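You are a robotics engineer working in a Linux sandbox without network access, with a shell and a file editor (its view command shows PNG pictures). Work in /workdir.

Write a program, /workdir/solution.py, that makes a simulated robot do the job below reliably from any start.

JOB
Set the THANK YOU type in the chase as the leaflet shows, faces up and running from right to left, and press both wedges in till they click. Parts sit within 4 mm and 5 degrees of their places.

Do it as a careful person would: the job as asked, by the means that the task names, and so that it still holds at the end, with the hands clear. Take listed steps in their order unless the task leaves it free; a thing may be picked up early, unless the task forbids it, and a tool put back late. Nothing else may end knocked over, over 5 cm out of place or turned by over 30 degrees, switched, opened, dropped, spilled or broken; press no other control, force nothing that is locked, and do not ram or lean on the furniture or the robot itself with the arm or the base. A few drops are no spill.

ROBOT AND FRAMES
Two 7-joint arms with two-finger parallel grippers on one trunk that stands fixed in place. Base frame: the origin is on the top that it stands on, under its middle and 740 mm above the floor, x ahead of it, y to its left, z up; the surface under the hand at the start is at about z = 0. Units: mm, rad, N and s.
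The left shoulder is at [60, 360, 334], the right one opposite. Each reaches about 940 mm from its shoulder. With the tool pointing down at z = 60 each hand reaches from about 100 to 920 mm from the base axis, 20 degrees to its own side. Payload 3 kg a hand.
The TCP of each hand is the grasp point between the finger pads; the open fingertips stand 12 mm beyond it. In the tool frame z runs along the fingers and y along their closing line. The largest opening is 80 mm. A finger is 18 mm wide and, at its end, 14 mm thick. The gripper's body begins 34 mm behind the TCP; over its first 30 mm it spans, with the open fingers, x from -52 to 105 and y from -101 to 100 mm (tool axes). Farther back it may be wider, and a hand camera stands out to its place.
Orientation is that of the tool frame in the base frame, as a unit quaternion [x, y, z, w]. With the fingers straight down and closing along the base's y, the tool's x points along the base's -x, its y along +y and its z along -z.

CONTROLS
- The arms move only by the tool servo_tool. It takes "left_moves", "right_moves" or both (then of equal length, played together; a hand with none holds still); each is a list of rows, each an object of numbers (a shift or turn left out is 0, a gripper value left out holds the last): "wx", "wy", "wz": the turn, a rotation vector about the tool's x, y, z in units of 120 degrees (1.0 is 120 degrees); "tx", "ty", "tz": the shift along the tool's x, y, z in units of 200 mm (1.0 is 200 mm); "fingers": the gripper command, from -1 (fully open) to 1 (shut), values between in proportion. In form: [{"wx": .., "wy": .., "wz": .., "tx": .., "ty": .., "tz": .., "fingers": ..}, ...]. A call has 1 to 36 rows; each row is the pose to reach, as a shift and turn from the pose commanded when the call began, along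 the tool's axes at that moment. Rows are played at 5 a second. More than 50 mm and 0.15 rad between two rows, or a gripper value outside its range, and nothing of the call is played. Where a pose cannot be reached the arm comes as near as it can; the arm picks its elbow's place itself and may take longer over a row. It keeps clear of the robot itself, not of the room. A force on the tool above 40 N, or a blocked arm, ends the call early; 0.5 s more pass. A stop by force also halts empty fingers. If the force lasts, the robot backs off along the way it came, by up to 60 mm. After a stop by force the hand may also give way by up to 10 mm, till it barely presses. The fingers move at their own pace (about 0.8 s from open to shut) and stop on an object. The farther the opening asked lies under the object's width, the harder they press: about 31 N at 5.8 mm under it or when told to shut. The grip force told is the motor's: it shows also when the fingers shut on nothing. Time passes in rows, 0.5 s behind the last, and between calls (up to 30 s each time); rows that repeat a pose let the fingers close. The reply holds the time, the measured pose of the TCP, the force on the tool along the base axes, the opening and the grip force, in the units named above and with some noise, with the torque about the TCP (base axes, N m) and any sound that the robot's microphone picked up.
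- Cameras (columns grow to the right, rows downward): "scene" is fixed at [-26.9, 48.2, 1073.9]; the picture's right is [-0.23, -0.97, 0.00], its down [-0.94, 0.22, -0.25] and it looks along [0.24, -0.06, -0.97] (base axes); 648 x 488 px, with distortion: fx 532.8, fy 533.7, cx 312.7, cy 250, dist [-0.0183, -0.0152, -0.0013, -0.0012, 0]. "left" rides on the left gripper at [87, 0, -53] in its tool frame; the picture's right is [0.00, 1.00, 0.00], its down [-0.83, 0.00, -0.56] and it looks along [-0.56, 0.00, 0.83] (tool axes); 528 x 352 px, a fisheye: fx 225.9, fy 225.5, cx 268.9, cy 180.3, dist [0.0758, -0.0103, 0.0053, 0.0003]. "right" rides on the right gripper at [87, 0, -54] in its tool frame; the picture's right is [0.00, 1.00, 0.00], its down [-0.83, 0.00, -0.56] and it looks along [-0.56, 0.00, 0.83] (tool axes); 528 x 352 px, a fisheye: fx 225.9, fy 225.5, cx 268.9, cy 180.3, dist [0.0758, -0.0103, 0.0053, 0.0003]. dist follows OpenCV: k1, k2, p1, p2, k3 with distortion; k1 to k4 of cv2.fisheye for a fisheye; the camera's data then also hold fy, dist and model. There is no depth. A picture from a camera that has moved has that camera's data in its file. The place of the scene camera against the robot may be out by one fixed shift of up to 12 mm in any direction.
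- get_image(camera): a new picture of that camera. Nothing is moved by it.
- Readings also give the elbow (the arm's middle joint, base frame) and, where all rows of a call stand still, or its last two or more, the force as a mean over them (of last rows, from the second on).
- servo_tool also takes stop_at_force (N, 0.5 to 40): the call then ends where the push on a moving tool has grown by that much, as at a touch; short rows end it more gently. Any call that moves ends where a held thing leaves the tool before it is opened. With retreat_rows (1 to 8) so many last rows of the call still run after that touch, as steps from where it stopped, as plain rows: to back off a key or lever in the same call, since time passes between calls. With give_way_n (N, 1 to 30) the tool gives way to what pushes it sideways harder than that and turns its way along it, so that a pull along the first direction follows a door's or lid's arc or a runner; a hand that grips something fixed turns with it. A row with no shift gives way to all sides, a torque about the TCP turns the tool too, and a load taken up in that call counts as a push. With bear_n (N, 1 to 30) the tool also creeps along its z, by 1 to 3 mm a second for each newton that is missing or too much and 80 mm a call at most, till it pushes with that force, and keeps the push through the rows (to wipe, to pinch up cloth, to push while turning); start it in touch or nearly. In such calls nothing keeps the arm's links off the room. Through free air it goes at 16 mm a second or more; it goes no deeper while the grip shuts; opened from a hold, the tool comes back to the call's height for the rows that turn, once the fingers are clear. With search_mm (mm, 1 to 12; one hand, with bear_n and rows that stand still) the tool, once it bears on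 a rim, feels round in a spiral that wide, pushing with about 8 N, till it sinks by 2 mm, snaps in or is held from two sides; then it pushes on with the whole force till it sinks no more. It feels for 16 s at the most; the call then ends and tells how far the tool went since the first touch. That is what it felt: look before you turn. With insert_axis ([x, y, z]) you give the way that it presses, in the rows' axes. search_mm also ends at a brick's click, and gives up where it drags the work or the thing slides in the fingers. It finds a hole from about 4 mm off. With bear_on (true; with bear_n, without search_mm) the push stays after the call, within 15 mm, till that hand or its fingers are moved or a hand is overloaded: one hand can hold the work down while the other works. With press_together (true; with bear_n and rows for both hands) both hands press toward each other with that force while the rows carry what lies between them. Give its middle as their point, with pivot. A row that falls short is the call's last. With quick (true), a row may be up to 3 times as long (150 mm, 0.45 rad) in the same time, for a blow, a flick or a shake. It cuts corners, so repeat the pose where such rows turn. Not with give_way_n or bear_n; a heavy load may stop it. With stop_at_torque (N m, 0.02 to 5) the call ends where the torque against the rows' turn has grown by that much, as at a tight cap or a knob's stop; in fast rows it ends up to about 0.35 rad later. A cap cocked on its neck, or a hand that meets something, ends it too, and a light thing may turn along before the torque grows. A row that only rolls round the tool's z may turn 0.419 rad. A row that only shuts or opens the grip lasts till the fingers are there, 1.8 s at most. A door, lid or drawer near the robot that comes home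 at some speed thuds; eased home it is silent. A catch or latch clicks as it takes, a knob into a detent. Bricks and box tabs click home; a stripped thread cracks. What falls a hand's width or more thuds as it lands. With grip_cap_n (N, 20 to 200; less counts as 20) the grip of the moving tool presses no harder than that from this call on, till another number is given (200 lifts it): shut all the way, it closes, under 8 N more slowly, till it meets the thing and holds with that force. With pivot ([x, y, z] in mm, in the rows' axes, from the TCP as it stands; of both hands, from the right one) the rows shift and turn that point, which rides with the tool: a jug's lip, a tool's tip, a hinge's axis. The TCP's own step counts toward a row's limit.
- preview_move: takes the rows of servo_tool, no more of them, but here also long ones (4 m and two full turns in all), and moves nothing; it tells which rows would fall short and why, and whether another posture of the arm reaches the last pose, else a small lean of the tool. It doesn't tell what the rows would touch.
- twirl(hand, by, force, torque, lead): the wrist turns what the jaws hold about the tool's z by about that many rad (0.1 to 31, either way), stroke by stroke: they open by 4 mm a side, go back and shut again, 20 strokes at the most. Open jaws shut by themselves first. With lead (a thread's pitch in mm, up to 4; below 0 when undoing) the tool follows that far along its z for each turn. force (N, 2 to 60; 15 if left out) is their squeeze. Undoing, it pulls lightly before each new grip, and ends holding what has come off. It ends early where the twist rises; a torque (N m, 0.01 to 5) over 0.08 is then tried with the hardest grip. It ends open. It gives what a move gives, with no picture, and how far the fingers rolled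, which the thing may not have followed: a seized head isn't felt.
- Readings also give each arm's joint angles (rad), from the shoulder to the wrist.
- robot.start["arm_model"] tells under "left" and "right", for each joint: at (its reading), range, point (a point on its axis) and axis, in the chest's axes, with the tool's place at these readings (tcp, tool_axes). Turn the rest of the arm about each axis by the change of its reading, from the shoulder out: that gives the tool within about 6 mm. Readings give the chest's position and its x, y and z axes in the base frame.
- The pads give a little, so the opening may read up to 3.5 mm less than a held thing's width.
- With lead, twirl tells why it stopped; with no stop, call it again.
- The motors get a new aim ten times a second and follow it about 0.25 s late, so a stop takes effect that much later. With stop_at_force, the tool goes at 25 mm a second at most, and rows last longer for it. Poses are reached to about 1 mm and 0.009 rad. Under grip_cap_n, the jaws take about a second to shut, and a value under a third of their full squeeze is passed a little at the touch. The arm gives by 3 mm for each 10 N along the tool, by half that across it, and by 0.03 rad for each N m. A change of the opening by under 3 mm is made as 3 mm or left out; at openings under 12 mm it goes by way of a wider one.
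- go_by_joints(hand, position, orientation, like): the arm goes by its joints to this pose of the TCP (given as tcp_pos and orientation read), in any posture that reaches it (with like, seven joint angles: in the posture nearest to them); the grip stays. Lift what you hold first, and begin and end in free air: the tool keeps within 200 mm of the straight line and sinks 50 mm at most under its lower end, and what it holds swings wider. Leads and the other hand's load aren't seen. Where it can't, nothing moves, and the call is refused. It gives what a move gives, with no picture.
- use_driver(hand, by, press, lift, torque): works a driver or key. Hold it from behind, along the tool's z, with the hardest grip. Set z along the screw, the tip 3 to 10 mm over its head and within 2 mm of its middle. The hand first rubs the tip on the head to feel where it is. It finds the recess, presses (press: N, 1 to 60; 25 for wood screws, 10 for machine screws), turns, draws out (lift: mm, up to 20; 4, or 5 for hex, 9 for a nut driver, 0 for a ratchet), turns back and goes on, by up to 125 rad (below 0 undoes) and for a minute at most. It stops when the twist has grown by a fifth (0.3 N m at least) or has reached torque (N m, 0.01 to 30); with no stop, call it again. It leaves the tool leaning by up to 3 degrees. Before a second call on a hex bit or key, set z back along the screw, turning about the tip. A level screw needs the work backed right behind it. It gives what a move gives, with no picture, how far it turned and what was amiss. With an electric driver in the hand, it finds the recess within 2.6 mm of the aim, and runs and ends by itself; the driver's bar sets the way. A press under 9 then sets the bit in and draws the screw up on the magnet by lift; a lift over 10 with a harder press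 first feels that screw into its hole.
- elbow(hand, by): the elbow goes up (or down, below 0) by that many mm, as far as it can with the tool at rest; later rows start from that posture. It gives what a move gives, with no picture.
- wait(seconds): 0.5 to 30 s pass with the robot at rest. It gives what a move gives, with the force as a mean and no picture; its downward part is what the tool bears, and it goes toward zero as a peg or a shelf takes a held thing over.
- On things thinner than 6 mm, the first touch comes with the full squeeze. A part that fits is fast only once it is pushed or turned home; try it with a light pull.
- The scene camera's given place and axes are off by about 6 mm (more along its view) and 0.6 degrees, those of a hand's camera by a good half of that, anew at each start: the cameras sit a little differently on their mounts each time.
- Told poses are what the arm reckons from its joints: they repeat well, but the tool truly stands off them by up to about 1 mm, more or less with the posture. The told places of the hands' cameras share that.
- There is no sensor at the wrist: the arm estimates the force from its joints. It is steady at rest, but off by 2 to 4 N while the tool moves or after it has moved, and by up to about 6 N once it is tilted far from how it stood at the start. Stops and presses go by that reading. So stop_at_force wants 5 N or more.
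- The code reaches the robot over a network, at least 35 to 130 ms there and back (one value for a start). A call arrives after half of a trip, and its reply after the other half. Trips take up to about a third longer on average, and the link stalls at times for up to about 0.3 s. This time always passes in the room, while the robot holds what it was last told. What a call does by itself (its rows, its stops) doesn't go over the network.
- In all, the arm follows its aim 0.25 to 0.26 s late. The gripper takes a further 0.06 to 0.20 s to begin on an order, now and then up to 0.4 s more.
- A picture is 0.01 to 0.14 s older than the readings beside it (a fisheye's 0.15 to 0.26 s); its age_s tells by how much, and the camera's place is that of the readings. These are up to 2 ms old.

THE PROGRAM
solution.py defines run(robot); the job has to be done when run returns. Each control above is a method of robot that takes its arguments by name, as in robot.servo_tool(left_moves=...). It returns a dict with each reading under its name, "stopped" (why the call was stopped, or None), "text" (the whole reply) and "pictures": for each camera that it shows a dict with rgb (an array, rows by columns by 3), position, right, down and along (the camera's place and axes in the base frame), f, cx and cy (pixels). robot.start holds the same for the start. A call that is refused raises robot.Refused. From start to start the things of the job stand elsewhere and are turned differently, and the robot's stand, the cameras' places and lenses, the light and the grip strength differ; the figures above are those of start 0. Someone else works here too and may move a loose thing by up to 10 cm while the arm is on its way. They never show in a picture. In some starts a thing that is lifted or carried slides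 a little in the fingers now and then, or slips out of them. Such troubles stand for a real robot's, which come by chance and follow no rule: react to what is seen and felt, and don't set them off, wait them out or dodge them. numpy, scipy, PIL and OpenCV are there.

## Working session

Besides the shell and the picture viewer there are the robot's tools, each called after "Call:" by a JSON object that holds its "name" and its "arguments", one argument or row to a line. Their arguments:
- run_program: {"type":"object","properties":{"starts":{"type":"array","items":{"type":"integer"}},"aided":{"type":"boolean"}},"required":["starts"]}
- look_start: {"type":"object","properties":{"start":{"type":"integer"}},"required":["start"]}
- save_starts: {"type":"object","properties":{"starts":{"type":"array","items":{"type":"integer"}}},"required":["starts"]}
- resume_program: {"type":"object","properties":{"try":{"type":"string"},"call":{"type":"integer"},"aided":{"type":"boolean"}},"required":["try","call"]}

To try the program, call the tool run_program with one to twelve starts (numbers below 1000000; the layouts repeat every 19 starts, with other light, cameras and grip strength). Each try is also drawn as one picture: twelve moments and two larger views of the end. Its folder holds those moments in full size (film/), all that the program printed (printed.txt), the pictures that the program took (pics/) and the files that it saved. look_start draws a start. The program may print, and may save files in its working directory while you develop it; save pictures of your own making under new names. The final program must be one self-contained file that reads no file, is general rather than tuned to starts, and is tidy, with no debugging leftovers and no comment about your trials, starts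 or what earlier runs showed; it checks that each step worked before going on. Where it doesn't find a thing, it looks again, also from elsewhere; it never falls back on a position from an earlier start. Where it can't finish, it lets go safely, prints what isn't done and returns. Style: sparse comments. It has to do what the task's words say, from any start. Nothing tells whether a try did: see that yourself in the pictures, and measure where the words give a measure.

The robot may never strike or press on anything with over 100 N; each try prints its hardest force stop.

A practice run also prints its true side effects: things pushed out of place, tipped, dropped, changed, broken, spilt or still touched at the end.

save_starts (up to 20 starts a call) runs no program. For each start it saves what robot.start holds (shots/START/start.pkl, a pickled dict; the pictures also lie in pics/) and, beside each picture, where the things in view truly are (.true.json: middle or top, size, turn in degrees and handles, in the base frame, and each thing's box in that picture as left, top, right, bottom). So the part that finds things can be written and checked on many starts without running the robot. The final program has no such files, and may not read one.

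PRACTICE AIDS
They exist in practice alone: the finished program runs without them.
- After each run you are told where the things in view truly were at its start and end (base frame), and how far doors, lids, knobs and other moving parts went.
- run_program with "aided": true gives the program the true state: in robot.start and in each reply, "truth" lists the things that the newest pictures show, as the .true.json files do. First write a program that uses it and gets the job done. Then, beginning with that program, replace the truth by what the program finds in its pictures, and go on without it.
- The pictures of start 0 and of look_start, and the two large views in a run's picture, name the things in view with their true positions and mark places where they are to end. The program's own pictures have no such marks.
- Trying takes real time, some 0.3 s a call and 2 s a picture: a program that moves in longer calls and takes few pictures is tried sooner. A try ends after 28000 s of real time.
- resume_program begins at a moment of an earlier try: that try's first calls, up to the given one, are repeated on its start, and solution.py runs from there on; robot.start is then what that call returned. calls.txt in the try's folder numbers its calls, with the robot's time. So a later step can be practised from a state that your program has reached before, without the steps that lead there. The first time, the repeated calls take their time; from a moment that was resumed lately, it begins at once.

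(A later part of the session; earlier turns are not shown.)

Call:
{"name": "run_program", "arguments": {
  "starts": [63,64,65,66,67,68,69,70,71,72,73,74],
  "aided": false
}}

```text
start 63: the program ran to its end; ended at 1013 s after 517 calls; force stops 0; side effects: none; picture: runs/039_start63/film.png
truly, at the start (base frame, mm): letter t block middle [356.0, 236.0, 20.0], turned -92.0 degrees; letter h block middle [276.0, 107.0, 20.0], turned -92.0 degrees; letter a block middle [462.0, 295.0, 20.0], turned -178.0 degrees; letter n block middle [430.0, 168.0, 20.0], turned -92.0 degrees; letter k block middle [196.0, 305.0, 12.0], turned 16.0 degrees; spacer bar middle [417.0, -194.0, 9.0], turned 177.0 degrees; heart ornament middle [354.0, 170.0, 20.0], turned -92.0 degrees; letter y block middle [470.0, 255.0, 20.0], turned 94.0 degrees; letter o block middle [422.0, 109.0, 20.0], turned 46.0 degrees; letter u block middle [280.0, 239.0, 20.0], turned -92.0 degrees; flower ornament middle [186.0, 195.0, 12.0], turned 167.0 degrees; spacer bar middle [351.0, -331.0, 16.0], turned 100.0 degrees; locking wedge middle [241.0, -232.0, 12.0], turned -5.0 degrees; locking wedge middle [262.0, -335.0, 16.0], turned 18.0 degrees; type leaflet middle [613.0, -151.0, 133.0], turned -91.0 degrees; type board middle [355.0, 202.0, 4.0], turned -92.0 degrees
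truly, at the end (base frame, mm): letter t block middle [387.0, -135.0, 19.0], turned -90.0 degrees; letter h block middle [387.0, -104.0, 19.0], turned -90.0 degrees; letter a block middle [387.0, -71.0, 19.0], turned -90.0 degrees; letter n block middle [387.0, -41.0, 19.0], turned -90.0 degrees; letter k block middle [387.0, -9.0, 19.0], turned -90.0 degrees; spacer bar middle [358.0, -70.0, 15.0], turned 90.0 degrees; heart ornament middle [329.0, -130.0, 19.0], turned -90.0 degrees; letter y block middle [329.0, -96.0, 19.0], turned -90.0 degrees; letter o block middle [329.0, -69.0, 19.0], turned -90.0 degrees; letter u block middle [329.0, -42.0, 19.0], turned -90.0 degrees; flower ornament middle [329.0, -10.0, 19.0], turned -90.0 degrees; spacer bar middle [300.0, -70.0, 15.0], turned 90.0 degrees; locking wedge middle [282.0, -112.0, 24.0], turned 90.0 degrees; locking wedge middle [282.0, -28.0, 24.0], turned 90.0 degrees

start 64: the program ran to its end; ended at 841 s after 441 calls; force stops 0; side effects: none; picture: runs/039_start64/film.png
truly, at the start (base frame, mm): letter t block middle [467.0, 249.0, 20.0], turned -159.0 degrees; letter h block middle [274.0, 112.0, 20.0], turned -90.0 degrees; letter a block middle [426.0, 310.0, 20.0], turned -90.0 degrees; letter n block middle [481.0, 186.0, 17.0], turned 85.0 degrees; letter k block middle [270.0, 397.0, 12.0], turned -113.0 degrees; spacer bar middle [436.0, -281.0, 16.0], turned -131.0 degrees; heart ornament middle [415.0, 192.0, 20.0], turned 84.0 degrees; letter y block middle [486.0, 354.0, 16.0], turned 104.0 degrees; letter o block middle [350.0, 112.0, 20.0], turned -90.0 degrees; letter u block middle [185.0, 158.0, 12.0], turned -34.0 degrees; flower ornament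 middle [274.0, 178.0, 20.0], turned -90.0 degrees; spacer bar middle [368.0, -417.0, 16.0], turned 162.0 degrees; locking wedge middle [297.0, -239.0, 16.0], turned -168.0 degrees; locking wedge middle [317.0, -353.0, 16.0], turned 76.0 degrees; type leaflet middle [610.0, -70.0, 133.0], turned -90.0 degrees; type board middle [350.0, 210.0, 4.0], turned -90.0 degrees
truly, at the end (base frame, mm): letter t block middle [387.0, -135.0, 19.0], turned -90.0 degrees; letter h block middle [387.0, -103.0, 19.0], turned -90.0 degrees; letter a block middle [387.0, -70.0, 19.0], turned -90.0 degrees; letter n block middle [387.0, -40.0, 19.0], turned -90.0 degrees; letter k block middle [387.0, -8.0, 19.0], turned -90.0 degrees; spacer bar middle [358.0, -70.0, 15.0], turned 90.0 degrees; heart ornament middle [329.0, -130.0, 19.0], turned -90.0 degrees; letter y block middle [329.0, -96.0, 19.0], turned -90.0 degrees; letter o block middle [329.0, -69.0, 19.0], turned -90.0 degrees; letter u block middle [329.0, -42.0, 19.0], turned -90.0 degrees; flower ornament middle [329.0, -11.0, 19.0], turned -90.0 degrees; spacer bar middle [300.0, -70.0, 15.0], turned 90.0 degrees; locking wedge middle [282.0, -112.0, 24.0], turned 90.0 degrees; locking wedge middle [282.0, -28.0, 24.0], turned 90.0 degrees

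start 65: the program ran to its end; ended at 938 s after 501 calls; force stops 0; side effects: none; picture: runs/039_start65/film.png
truly, at the start (base frame, mm): letter t block middle [405.0, 149.0, 20.0], turned -174.0 degrees; letter h block middle [274.0, 12.0, 20.0], turned -90.0 degrees; letter a block middle [486.0, 114.0, 16.0], turned -142.0 degrees; letter n block middle [450.0, 49.0, 20.0], turned -109.0 degrees; letter k block middle [186.0, 231.0, 12.0], turned 169.0 degrees; spacer bar middle [255.0, -530.0, 14.0], turned 10.0 degrees; heart ornament middle [350.0, 78.0, 20.0], turned -90.0 degrees; letter y block middle [464.0, 253.0, 18.0], turned 125.0 degrees; letter o block middle [465.0, -36.0, 17.0], turned -26.0 degrees; letter u block middle [181.0, 99.0, 12.0], turned 35.0 degrees; flower ornament middle [274.0, 78.0, 20.0], turned -90.0 degrees; spacer bar middle [382.0, -400.0, 16.0], turned -127.0 degrees; locking wedge middle [292.0, -330.0, 16.0], turned 47.0 degrees; locking wedge middle [295.0, -465.0, 25.0], turned -90.0 degrees; type leaflet middle [602.0, -184.0, 133.0], turned -91.0 degrees; type chase middle [340.0, -170.0, 10.0], turned -90.0 degrees
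truly, at the end (base frame, mm): letter t block middle [387.0, -235.0, 19.0], turned -90.0 degrees; letter h block middle [387.0, -204.0, 19.0], turned -90.0 degrees; letter a block middle [387.0, -171.0, 19.0], turned -90.0 degrees; letter n block middle [387.0, -141.0, 19.0], turned -90.0 degrees; letter k block middle [387.0, -110.0, 19.0], turned -90.0 degrees; spacer bar middle [300.0, -171.0, 15.0], turned -90.0 degrees; heart ornament middle [329.0, -229.0, 19.0], turned -90.0 degrees; letter y block middle [329.0, -196.0, 19.0], turned -90.0 degrees; letter o block middle [329.0, -168.0, 19.0], turned -90.0 degrees; letter u block middle [329.0, -142.0, 19.0], turned -90.0 degrees; flower ornament middle [329.0, -111.0, 19.0], turned -90.0 degrees; spacer bar middle [358.0, -170.0, 15.0], turned -90.0 degrees; locking wedge middle [282.0, -212.0, 24.0], turned 91.0 degrees; locking wedge middle [282.0, -128.0, 24.0], turned -90.0 degrees; furniture board middle [350.0, -420.0, 4.0], turned -90.0 degrees

start 66: the program ran to its end; ended at 828 s after 416 calls; force stops 0; side effects: none; picture: runs/039_start66/film.png
truly, at the start (base frame, mm): letter t block middle [352.0, 188.0, 20.0], turned -87.0 degrees; letter h block middle [283.0, 52.0, 20.0], turned -87.0 degrees; letter a block middle [416.0, 324.0, 12.0], turned -118.0 degrees; letter n block middle [451.0, 159.0, 20.0], turned -121.0 degrees; letter k block middle [273.0, 250.0, 20.0], turned -87.0 degrees; spacer bar middle [441.0, -318.0, 15.0], turned 81.0 degrees; heart ornament middle [355.0, 122.0, 20.0], turned -87.0 degrees; letter y block middle [412.0, 260.0, 20.0], turned -66.0 degrees; letter o block middle [460.0, 14.0, 17.0], turned 36.0 degrees; letter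 u block middle [294.0, 358.0, 12.0], turned -127.0 degrees; flower ornament middle [178.0, 173.0, 12.0], turned -53.0 degrees; spacer bar middle [353.0, -361.0, 16.0], turned -84.0 degrees; locking wedge middle [256.0, -363.0, 16.0], turned 112.0 degrees; locking wedge middle [296.0, -489.0, 12.0], turned 177.0 degrees; type leaflet middle [616.0, -110.0, 133.0], turned -90.0 degrees; type chase middle [340.0, -120.0, 10.0], turned -90.0 degrees
truly, at the end (base frame, mm): letter t block middle [387.0, -185.0, 19.0], turned -90.0 degrees; letter h block middle [387.0, -154.0, 19.0], turned -90.0 degrees; letter a block middle [387.0, -121.0, 19.0], turned -90.0 degrees; letter n block middle [387.0, -91.0, 19.0], turned -90.0 degrees; letter k block middle [387.0, -60.0, 19.0], turned -90.0 degrees; spacer bar middle [358.0, -120.0, 15.0], turned -90.0 degrees; heart ornament middle [329.0, -180.0, 19.0], turned -90.0 degrees; letter y block middle [329.0, -146.0, 19.0], turned -90.0 degrees; letter o block middle [329.0, -119.0, 19.0], turned 90.0 degrees; letter u block middle [329.0, -92.0, 19.0], turned -90.0 degrees; flower ornament middle [329.0, -60.0, 19.0], turned 90.0 degrees; spacer bar middle [300.0, -120.0, 15.0], turned -90.0 degrees; locking wedge middle [282.0, -162.0, 24.0], turned 90.0 degrees; locking wedge middle [282.0, -78.0, 24.0], turned 90.0 degrees; furniture board middle [348.0, -362.0, 4.0], turned -84.0 degrees

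start 67: the program ran to its end; ended at 1060 s after 515 calls; force stops 0; side effects: none; picture: runs/039_start67/film.png
truly, at the start (base frame, mm): letter t block middle [488.0, 181.0, 15.0], turned 14.0 degrees; letter h block middle [417.0, 46.0, 20.0], turned -45.0 degrees; letter a block middle [460.0, 249.0, 20.0], turned 13.0 degrees; letter n block middle [426.0, 128.0, 20.0], turned -90.0 degrees; letter k block middle [194.0, 342.0, 12.0], turned 68.0 degrees; spacer bar middle [436.0, -373.0, 14.0], turned 77.0 degrees; heart ornament middle [350.0, 128.0, 20.0], turned -90.0 degrees; letter y block middle [426.0, 194.0, 20.0], turned -90.0 degrees; letter o block middle [350.0, 62.0, 20.0], turned -90.0 degrees; letter u block middle [168.0, 86.0, 12.0], turned -162.0 degrees; flower ornament middle [191.0, 209.0, 12.0], turned 14.0 degrees; spacer bar middle [334.0, -366.0, 16.0], turned -79.0 degrees; locking wedge middle [247.0, -257.0, 12.0], turned 125.0 degrees; locking wedge middle [272.0, -392.0, 16.0], turned -177.0 degrees; type leaflet middle [591.0, -210.0, 133.0], turned -87.0 degrees; type board middle [350.0, 160.0, 4.0], turned -90.0 degrees
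truly, at the end (base frame, mm): letter t block middle [387.0, -184.0, 19.0], turned -90.0 degrees; letter h block middle [387.0, -153.0, 19.0], turned -90.0 degrees; letter a block middle [387.0, -121.0, 19.0], turned -90.0 degrees; letter n block middle [387.0, -90.0, 19.0], turned -90.0 degrees; letter k block middle [387.0, -59.0, 19.0], turned -90.0 degrees; spacer bar middle [300.0, -120.0, 15.0], turned 90.0 degrees; heart ornament middle [329.0, -179.0, 19.0], turned -90.0 degrees; letter y block middle [329.0, -146.0, 19.0], turned -90.0 degrees; letter o block middle [329.0, -118.0, 19.0], turned -90.0 degrees; letter u block middle [329.0, -92.0, 19.0], turned -90.0 degrees; flower ornament middle [329.0, -61.0, 19.0], turned 90.0 degrees; spacer bar middle [358.0, -120.0, 15.0], turned -90.0 degrees; locking wedge middle [281.0, -162.0, 24.0], turned 91.0 degrees; locking wedge middle [282.0, -78.0, 24.0], turned -90.0 degrees; furniture board middle [329.0, -367.0, 4.0], turned -79.0 degrees
Setback: no free way for the right arm

start 68: the program ran to its end; ended at 1071 s after 532 calls; force stops 0; side effects: none; picture: runs/039_start68/film.png
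truly, at the start (base frame, mm): letter t block middle [484.0, 373.0, 16.0], turned -177.0 degrees; letter h block middle [390.0, 166.0, 18.0], turned -67.0 degrees; letter a block middle [426.0, 410.0, 20.0], turned -90.0 degrees; letter n block middle [475.0, 304.0, 19.0], turned -72.0 degrees; letter k block middle [184.0, 378.0, 12.0], turned 19.0 degrees; spacer bar middle [453.0, -285.0, 13.0], turned -83.0 degrees; heart ornament middle [350.0, 278.0, 20.0], turned -90.0 degrees; letter y block middle [359.0, 465.0, 15.0], turned 109.0 degrees; letter o block middle [458.0, 208.0, 20.0], turned 95.0 degrees; letter u block middle [180.0, 284.0, 12.0], turned -104.0 degrees; flower ornament middle [182.0, 465.0, 12.0], turned 62.0 degrees; spacer bar middle [365.0, -295.0, 16.0], turned -86.0 degrees; locking wedge middle [246.0, -111.0, 13.0], turned 156.0 degrees; locking wedge middle [297.0, -287.0, 16.0], turned -29.0 degrees; type leaflet middle [610.0, 30.0, 133.0], turned -90.0 degrees; type board middle [350.0, 310.0, 4.0], turned -90.0 degrees
truly, at the end (base frame, mm): letter t block middle [387.0, -34.0, 19.0], turned -90.0 degrees; letter h block middle [387.0, -3.0, 19.0], turned -90.0 degrees; letter a block middle [387.0, 29.0, 19.0], turned -90.0 degrees; letter n block middle [387.0, 60.0, 19.0], turned -90.0 degrees; letter k block middle [387.0, 91.0, 19.0], turned -90.0 degrees; spacer bar middle [300.0, 29.0, 15.0], turned -90.0 degrees; heart ornament middle [329.0, -29.0, 19.0], turned -90.0 degrees; letter y block middle [329.0, 4.0, 19.0], turned -90.0 degrees; letter o block middle [329.0, 32.0, 19.0], turned 90.0 degrees; letter u block middle [329.0, 58.0, 19.0], turned -90.0 degrees; flower ornament middle [329.0, 89.0, 19.0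], turned -90.0 degrees; spacer bar middle [358.0, 30.0, 15.0], turned -90.0 degrees; locking wedge middle [281.0, -12.0, 24.0], turned -90.0 degrees; locking wedge middle [281.0, 72.0, 24.0], turned 90.0 degrees

start 69: the program ran to its end; ended at 967 s after 472 calls; force stops 0; side effects: none; picture: runs/039_start69/film.png
truly, at the start (base frame, mm): letter t block middle [483.0, 54.0, 16.0], turned 179.0 degrees; letter h block middle [440.0, -4.0, 20.0], turned -145.0 degrees; letter a block middle [485.0, 227.0, 16.0], turned 144.0 degrees; letter n block middle [426.0, 78.0, 20.0], turned -90.0 degrees; letter k block middle [172.0, 187.0, 12.0], turned 66.0 degrees; spacer bar middle [395.0, -522.0, 15.0], turned -80.0 degrees; heart ornament middle [350.0, 78.0, 20.0], turned -90.0 degrees; letter y block middle [405.0, 204.0, 20.0], turned -7.0 degrees; letter o block middle [350.0, 12.0, 20.0], turned -90.0 degrees; letter u block middle [274.0, 144.0, 20.0], turned -90.0 degrees; flower ornament middle [171.0, 110.0, 12.0], turned -111.0 degrees; spacer bar middle [470.0, -460.0, 9.0], turned 86.0 degrees; locking wedge middle [260.0, -354.0, 16.0], turned 43.0 degrees; locking wedge middle [281.0, -428.0, 16.0], turned 175.0 degrees; type leaflet middle [607.0, -183.0, 133.0], turned -90.0 degrees; type chase middle [340.0, -170.0, 10.0], turned -90.0 degrees
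truly, at the end (base frame, mm): letter t block middle [387.0, -235.0, 19.0], turned -90.0 degrees; letter h block middle [387.0, -204.0, 19.0], turned 90.0 degrees; letter a block middle [387.0, -171.0, 19.0], turned -90.0 degrees; letter n block middle [387.0, -141.0, 19.0], turned -90.0 degrees; letter k block middle [387.0, -110.0, 19.0], turned -90.0 degrees; spacer bar middle [299.0, -170.0, 15.0], turned 90.0 degrees; heart ornament middle [329.0, -230.0, 19.0], turned -90.0 degrees; letter y block middle [329.0, -196.0, 19.0], turned -90.0 degrees; letter o block middle [329.0, -169.0, 19.0], turned -90.0 degrees; letter u block middle [329.0, -142.0, 19.0], turned -90.0 degrees; flower ornament middle [329.0, -111.0, 19.0], turned 90.0 degrees; spacer bar middle [358.0, -170.0, 15.0], turned 90.0 degrees; locking wedge middle [281.0, -128.0, 24.0], turned 90.0 degrees; locking wedge middle [281.0, -212.0, 24.0], turned 91.0 degrees; furniture board middle [350.0, -414.0, 4.0], turned -90.0 degrees

start 70: the program ran to its end; ended at 996 s after 510 calls; force stops 0; side effects: none; picture: runs/039_start70/film.png
truly, at the start (base frame, mm): letter t block middle [448.0, 242.0, 20.0], turned -142.0 degrees; letter h block middle [418.0, 158.0, 20.0], turned -107.0 degrees; letter a block middle [424.0, 402.0, 20.0], turned -17.0 degrees; letter n block middle [485.0, 295.0, 16.0], turned 99.0 degrees; letter k block middle [174.0, 395.0, 12.0], turned 165.0 degrees; spacer bar middle [406.0, -356.0, 16.0], turned -65.0 degrees; heart ornament middle [345.0, 240.0, 20.0], turned -90.0 degrees; letter y block middle [421.0, 306.0, 20.0], turned -90.0 degrees; letter o block middle [344.0, 174.0, 20.0], turned -90.0 degrees; letter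 u block middle [170.0, 191.0, 12.0], turned 111.0 degrees; flower ornament middle [171.0, 291.0, 12.0], turned -2.0 degrees; spacer bar middle [270.0, -384.0, 14.0], turned 20.0 degrees; locking wedge middle [261.0, -195.0, 16.0], turned 1.0 degrees; locking wedge middle [241.0, -264.0, 12.0], turned 7.0 degrees; type leaflet middle [611.0, -92.0, 133.0], turned -91.0 degrees; type board middle [345.0, 272.0, 4.0], turned -90.0 degrees
truly, at the end (base frame, mm): letter t block middle [387.0, -85.0, 19.0], turned -90.0 degrees; letter h block middle [387.0, -54.0, 19.0], turned 90.0 degrees; letter a block middle [387.0, -21.0, 19.0], turned -90.0 degrees; letter n block middle [387.0, 9.0, 19.0], turned -90.0 degrees; letter k block middle [387.0, 41.0, 19.0], turned -90.0 degrees; spacer bar middle [358.0, -20.0, 15.0], turned -90.0 degrees; heart ornament middle [329.0, -80.0, 19.0], turned -90.0 degrees; letter y block middle [329.0, -46.0, 19.0], turned -90.0 degrees; letter o block middle [329.0, -19.0, 19.0], turned -90.0 degrees; letter u block middle [329.0, 8.0, 19.0], turned -90.0 degrees; flower ornament middle [329.0, 39.0, 19.0], turned 90.0 degrees; spacer bar middle [300.0, -20.0, 15.0], turned 90.0 degrees; locking wedge middle [282.0, -62.0, 24.0], turned 90.0 degrees; locking wedge middle [282.0, 22.0, 24.0], turned -90.0 degrees

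start 71: the program ran to its end; ended at 1047 s after 508 calls; force stops 0; side effects: none; picture: runs/039_start71/film.png
truly, at the start (base frame, mm): letter t block middle [300.0, 144.0, 20.0], turned -90.0 degrees; letter h block middle [224.0, 12.0, 20.0], turned -90.0 degrees; letter a block middle [369.0, 232.0, 20.0], turned 58.0 degrees; letter n block middle [434.0, 195.0, 16.0], turned -170.0 degrees; letter k block middle [131.0, 122.0, 12.0], turned -94.0 degrees; spacer bar middle [327.0, -527.0, 15.0], turned -64.0 degrees; heart ornament middle [300.0, 78.0, 20.0], turned -90.0 degrees; letter y block middle [396.0, 129.0, 20.0], turned -86.0 degrees; letter o block middle [417.0, 23.0, 20.0], turned -52.0 degrees; letter u block middle [126.0, 24.0, 12.0], turned -144.0 degrees; flower ornament middle [133.0, 183.0, 12.0], turned 85.0 degrees; spacer bar middle [244.0, -502.0, 16.0], turned -96.0 degrees; locking wedge middle [223.0, -355.0, 16.0], turned 56.0 degrees; locking wedge middle [190.0, -410.0, 12.0], turned -53.0 degrees; type leaflet middle [560.0, -170.0, 133.0], turned -90.0 degrees; furniture board middle [300.0, -420.0, 4.0], turned -90.0 degrees
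truly, at the end (base frame, mm): letter t block middle [337.0, -234.0, 19.0], turned -90.0 degrees; letter h block middle [337.0, -203.0, 19.0], turned -90.0 degrees; letter a block middle [337.0, -171.0, 19.0], turned -90.0 degrees; letter n block middle [337.0, -140.0, 19.0], turned -90.0 degrees; letter k block middle [337.0, -108.0, 19.0], turned -90.0 degrees; spacer bar middle [308.0, -170.0, 15.0], turned 90.0 degrees; heart ornament middle [279.0, -229.0, 19.0], turned -90.0 degrees; letter y block middle [279.0, -196.0, 19.0], turned -90.0 degrees; letter o block middle [279.0, -168.0, 19.0], turned -90.0 degrees; letter u block middle [279.0, -142.0, 19.0], turned -90.0 degrees; flower ornament middle [279.0, -110.0, 19.0], turned -90.0 degrees; spacer bar middle [249.0, -170.0, 15.0], turned 90.0 degrees; locking wedge middle [231.0, -128.0, 24.0], turned 90.0 degrees; locking wedge middle [231.0, -212.0, 24.0], turned -90.0 degrees; furniture board middle [300.0, -420.0, 4.0], turned -90.0 degrees
Setback: the bar slipped out
No look from there: no free way for the right arm

start 72: the program ran to its end; ended at 1049 s after 512 calls; force stops 0; side effects: none; picture: runs/039_start72/film.png
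truly, at the start (base frame, mm): letter t block middle [350.0, 244.0, 20.0], turned -90.0 degrees; letter h block middle [274.0, 112.0, 20.0], turned -90.0 degrees; letter a block middle [457.0, 318.0, 20.0], turned 92.0 degrees; letter n block middle [426.0, 178.0, 20.0], turned -90.0 degrees; letter k block middle [274.0, 310.0, 20.0], turned -90.0 degrees; spacer bar middle [452.0, -380.0, 14.0], turned 119.0 degrees; heart ornament middle [437.0, 256.0, 20.0], turned 110.0 degrees; letter y block middle [486.0, 164.0, 15.0], turned 176.0 degrees; letter o block middle [469.0, 51.0, 13.0], turned -94.0 degrees; letter u block middle [197.0, 243.0, 12.0], turned 159.0 degrees; flower ornament middle [274.0, 178.0, 20.0], turned -90.0 degrees; spacer bar middle [408.0, -230.0, 16.0], turned 25.0 degrees; locking wedge middle [244.0, -229.0, 13.0], turned 150.0 degrees; locking wedge middle [258.0, -403.0, 16.0], turned 25.0 degrees; type leaflet middle [618.0, -41.0, 133.0], turned -90.0 degrees; type chase middle [340.0, -70.0, 10.0], turned -90.0 degrees
truly, at the end (base frame, mm): letter t block middle [387.0, -135.0, 19.0], turned -90.0 degrees; letter h block middle [387.0, -104.0, 19.0], turned -90.0 degrees; letter a block middle [387.0, -71.0, 19.0], turned -90.0 degrees; letter n block middle [387.0, -40.0, 19.0], turned -90.0 degrees; letter k block middle [387.0, -9.0, 19.0], turned -90.0 degrees; spacer bar middle [300.0, -70.0, 15.0], turned 90.0 degrees; heart ornament middle [329.0, -130.0, 19.0], turned -90.0 degrees; letter y block middle [329.0, -96.0, 19.0], turned -90.0 degrees; letter o block middle [329.0, -69.0, 19.0], turned 90.0 degrees; letter u block middle [329.0, -42.0, 19.0], turned -90.0 degrees; flower ornament middle [329.0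, -11.0, 19.0], turned -90.0 degrees; spacer bar middle [358.0, -70.0, 15.0], turned -90.0 degrees; locking wedge middle [281.0, -112.0, 24.0], turned 91.0 degrees; locking wedge middle [281.0, -28.0, 24.0], turned 91.0 degrees
Setback: the T is not where it was

start 73: the program ran to its end; ended at 1041 s after 519 calls; force stops 0; side effects: none; picture: runs/039_start73/film.png
truly, at the start (base frame, mm): letter t block middle [456.0, 70.0, 20.0], turned -112.0 degrees; letter h block middle [274.0, 12.0, 20.0], turned -90.0 degrees; letter a block middle [451.0, 228.0, 20.0], turned 80.0 degrees; letter n block middle [486.0, 152.0, 16.0], turned -102.0 degrees; letter k block middle [274.0, 210.0, 20.0], turned -90.0 degrees; spacer bar middle [418.0, -455.0, 16.0], turned -68.0 degrees; heart ornament middle [350.0, 78.0, 20.0], turned -90.0 degrees; letter y block middle [418.0, 124.0, 20.0], turned -93.0 degrees; letter o block middle [419.0, -20.0, 20.0], turned 60.0 degrees; letter u block middle [221.0, 277.0, 12.0], turned 85.0 degrees; flower ornament middle [175.0, 156.0, 12.0], turned -110.0 degrees; spacer bar middle [280.0, -529.0, 15.0], turned 151.0 degrees; locking wedge middle [292.0, -319.0, 16.0], turned 87.0 degrees; locking wedge middle [261.0, -431.0, 16.0], turned -94.0 degrees; type leaflet middle [591.0, -184.0, 133.0], turned -90.0 degrees; type board middle [350.0, 110.0, 4.0], turned -90.0 degrees
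truly, at the end (base frame, mm): letter t block middle [387.0, -235.0, 19.0], turned -90.0 degrees; letter h block middle [387.0, -204.0, 19.0], turned -90.0 degrees; letter a block middle [387.0, -171.0, 19.0], turned -90.0 degrees; letter n block middle [387.0, -140.0, 19.0], turned -90.0 degrees; letter k block middle [387.0, -108.0, 19.0], turned -90.0 degrees; spacer bar middle [358.0, -170.0, 15.0], turned -90.0 degrees; heart ornament middle [329.0, -230.0, 19.0], turned -90.0 degrees; letter y block middle [329.0, -196.0, 19.0], turned -90.0 degrees; letter o block middle [329.0, -169.0, 19.0], turned 90.0 degrees; letter u block middle [329.0, -142.0, 19.0], turned -90.0 degrees; flower ornament middle [329.0, -110.0, 19.0], turned 90.0 degrees; spacer bar middle [300.0, -170.0, 15.0], turned -90.0 degrees; locking wedge middle [282.0, -212.0, 24.0], turned 91.0 degrees; locking wedge middle [282.0, -128.0, 24.0], turned 90.0 degrees; furniture board middle [334.0, -420.0, 4.0], turned -92.0 degrees
Setback: the U is not where it was

start 74: the program ran to its end; ended at 896 s after 455 calls; force stops 0; side effects: none; picture: runs/039_start74/film.png
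truly, at the start (base frame, mm): letter t block middle [354.0, 261.0, 20.0], turned -91.0 degrees; letter h block middle [476.0, 122.0, 19.0], turned 22.0 degrees; letter a block middle [455.0, 351.0, 20.0], turned -139.0 degrees; letter n block middle [464.0, 211.0, 20.0], turned -93.0 degrees; letter k block middle [174.0, 275.0, 12.0], turned 119.0 degrees; spacer bar middle [406.0, -289.0, 16.0], turned -99.0 degrees; heart ornament middle [353.0, 195.0, 20.0], turned -91.0 degrees; letter y block middle [449.0, 266.0, 20.0], turned -39.0 degrees; letter o block middle [410.0, 72.0, 16.0], turned 20.0 degrees; letter u block middle [182.0, 183.0, 12.0], turned -116.0 degrees; flower ornament middle [277.0, 196.0, 20.0], turned -91.0 degrees; spacer bar middle [355.0, -320.0, 16.0], turned -90.0 degrees; locking wedge middle [280.0, -227.0, 16.0], turned 68.0 degrees; locking wedge middle [297.0, -278.0, 16.0], turned -152.0 degrees; type leaflet middle [610.0, -70.0, 133.0], turned -90.0 degrees; type chase middle [340.0, -70.0, 10.0], turned -90.0 degrees
truly, at the end (base frame, mm): letter t block middle [387.0, -135.0, 19.0], turned -90.0 degrees; letter h block middle [387.0, -103.0, 19.0], turned 90.0 degrees; letter a block middle [387.0, -71.0, 19.0], turned -90.0 degrees; letter n block middle [387.0, -40.0, 19.0], turned -90.0 degrees; letter k block middle [387.0, -9.0, 19.0], turned -90.0 degrees; spacer bar middle [358.0, -71.0, 15.0], turned 90.0 degrees; heart ornament middle [329.0, -130.0, 19.0], turned -90.0 degrees; letter y block middle [329.0, -96.0, 19.0], turned -90.0 degrees; letter o block middle [329.0, -69.0, 19.0], turned -90.0 degrees; letter u block middle [329.0, -42.0, 19.0], turned -90.0 degrees; flower ornament middle [329.0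, -10.0, 19.0], turned -90.0 degrees; spacer bar middle [299.0, -71.0, 15.0], turned -90.0 degrees; locking wedge middle [282.0, -28.0, 24.0], turned 90.0 degrees; locking wedge middle [282.0, -112.0, 24.0], turned -90.0 degrees
```

```bash
cd /workdir; md5sum solution.py dev/final_v1.py runs/039_start*/solution.py | awk '{print $1}' | sort | uniq -c; grep -H . runs/039_start*/printed.txt; echo "Not-done lines: $(cat runs/039_start*/printed.txt | grep -c 'Not done')"; ls runs/039_start71/film | tail -3; python3 - <<'E'
import glob,re
from PIL import Image, ImageDraw
W=Image.new('RGB',(4*330,3*260))
for k,d in enumerate(sorted(glob.glob('runs/039_start*'))):
    pics=sorted(glob.glob(d+'/pics/*right*.png')+glob.glob(d+'/pics/*right*.jpg'),key=lambda p:int(re.findall(r'\d+',p.split('/')[-1])[0]))
    im=Image.open(pics[-3]).convert('RGB'); w,h=im.size
    im=im.crop((w//2-165,10,w//2+165,270)); ImageDraw.Draw(im).text((4,4),d[-2:],fill=(255,0,0))
    W.paste(im,(k%4*330,k//4*260))
W.save('pics/final_ends.png')
E
```

```text
     14 fe06514d4a3d2c996b2bb293b7ef6497
runs/039_start67/printed.txt:Setback: no free way for the right arm
runs/039_start71/printed.txt:Setback: the bar slipped out
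runs/039_start71/printed.txt:No look from there: no free way for the right arm
runs/039_start72/printed.txt:Setback: the T is not where it was
runs/039_start73/printed.txt:Setback: the U is not where it was
Not-done lines: 0
09_775s.png
10_906s.png
11_1047s.png
```

View /workdir/runs/039_start71/film.png

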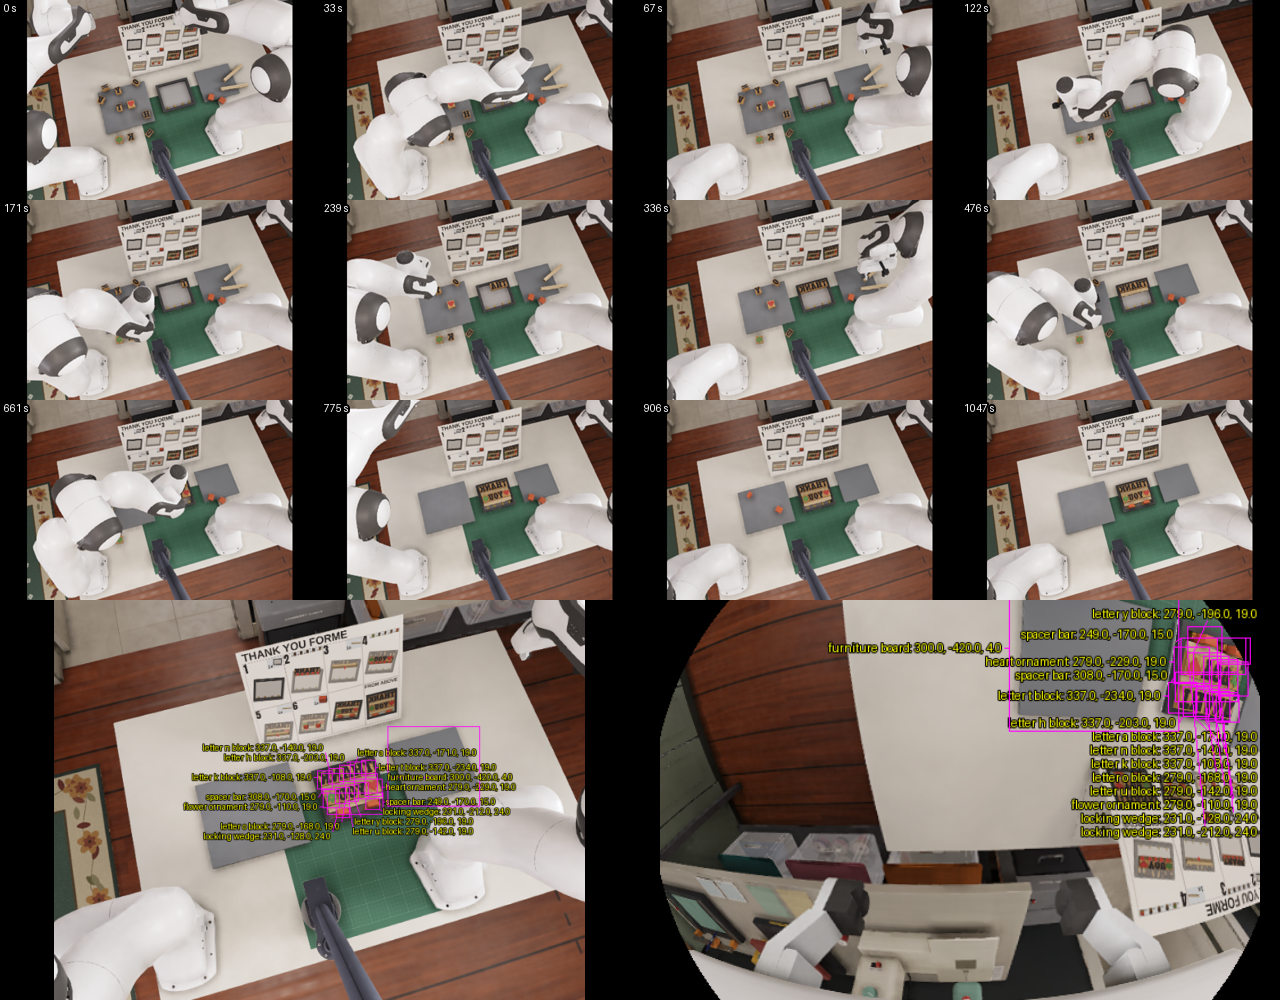

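View /workdir/pics/final_ends.png

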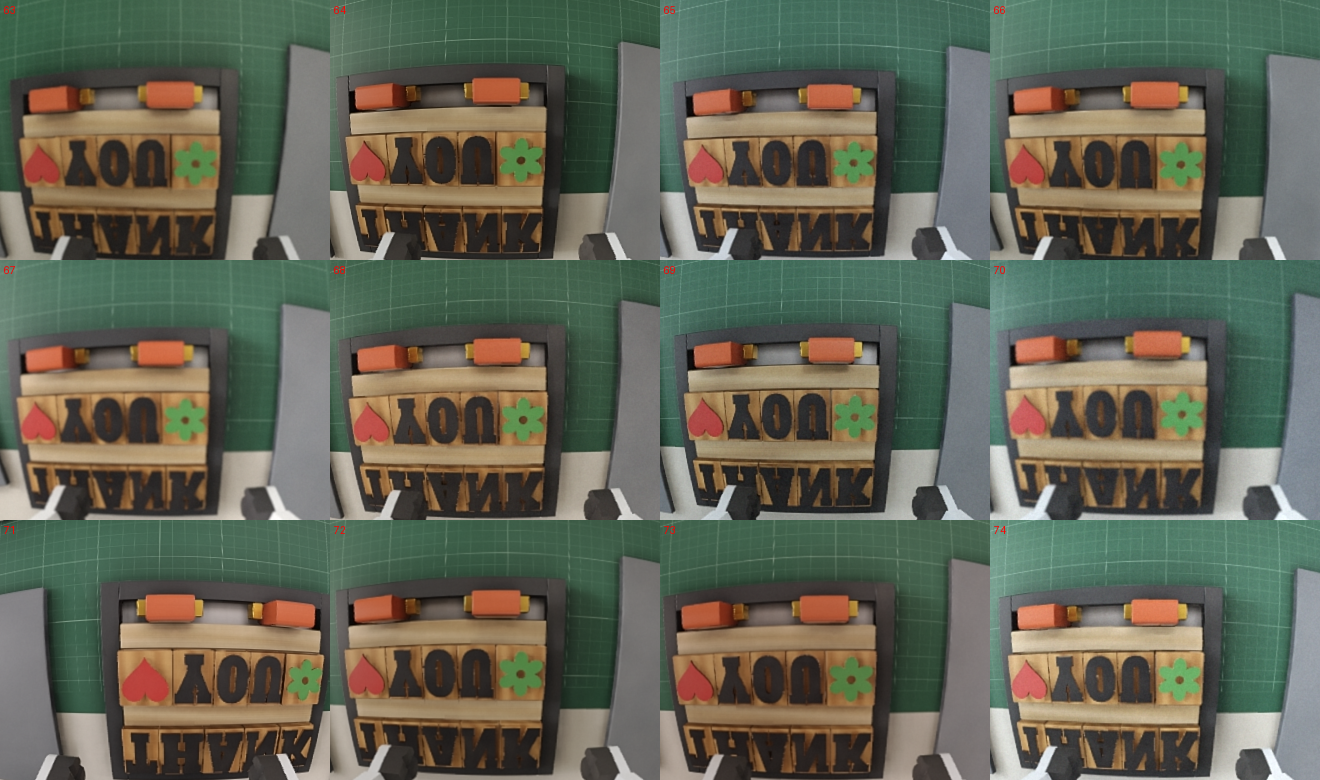

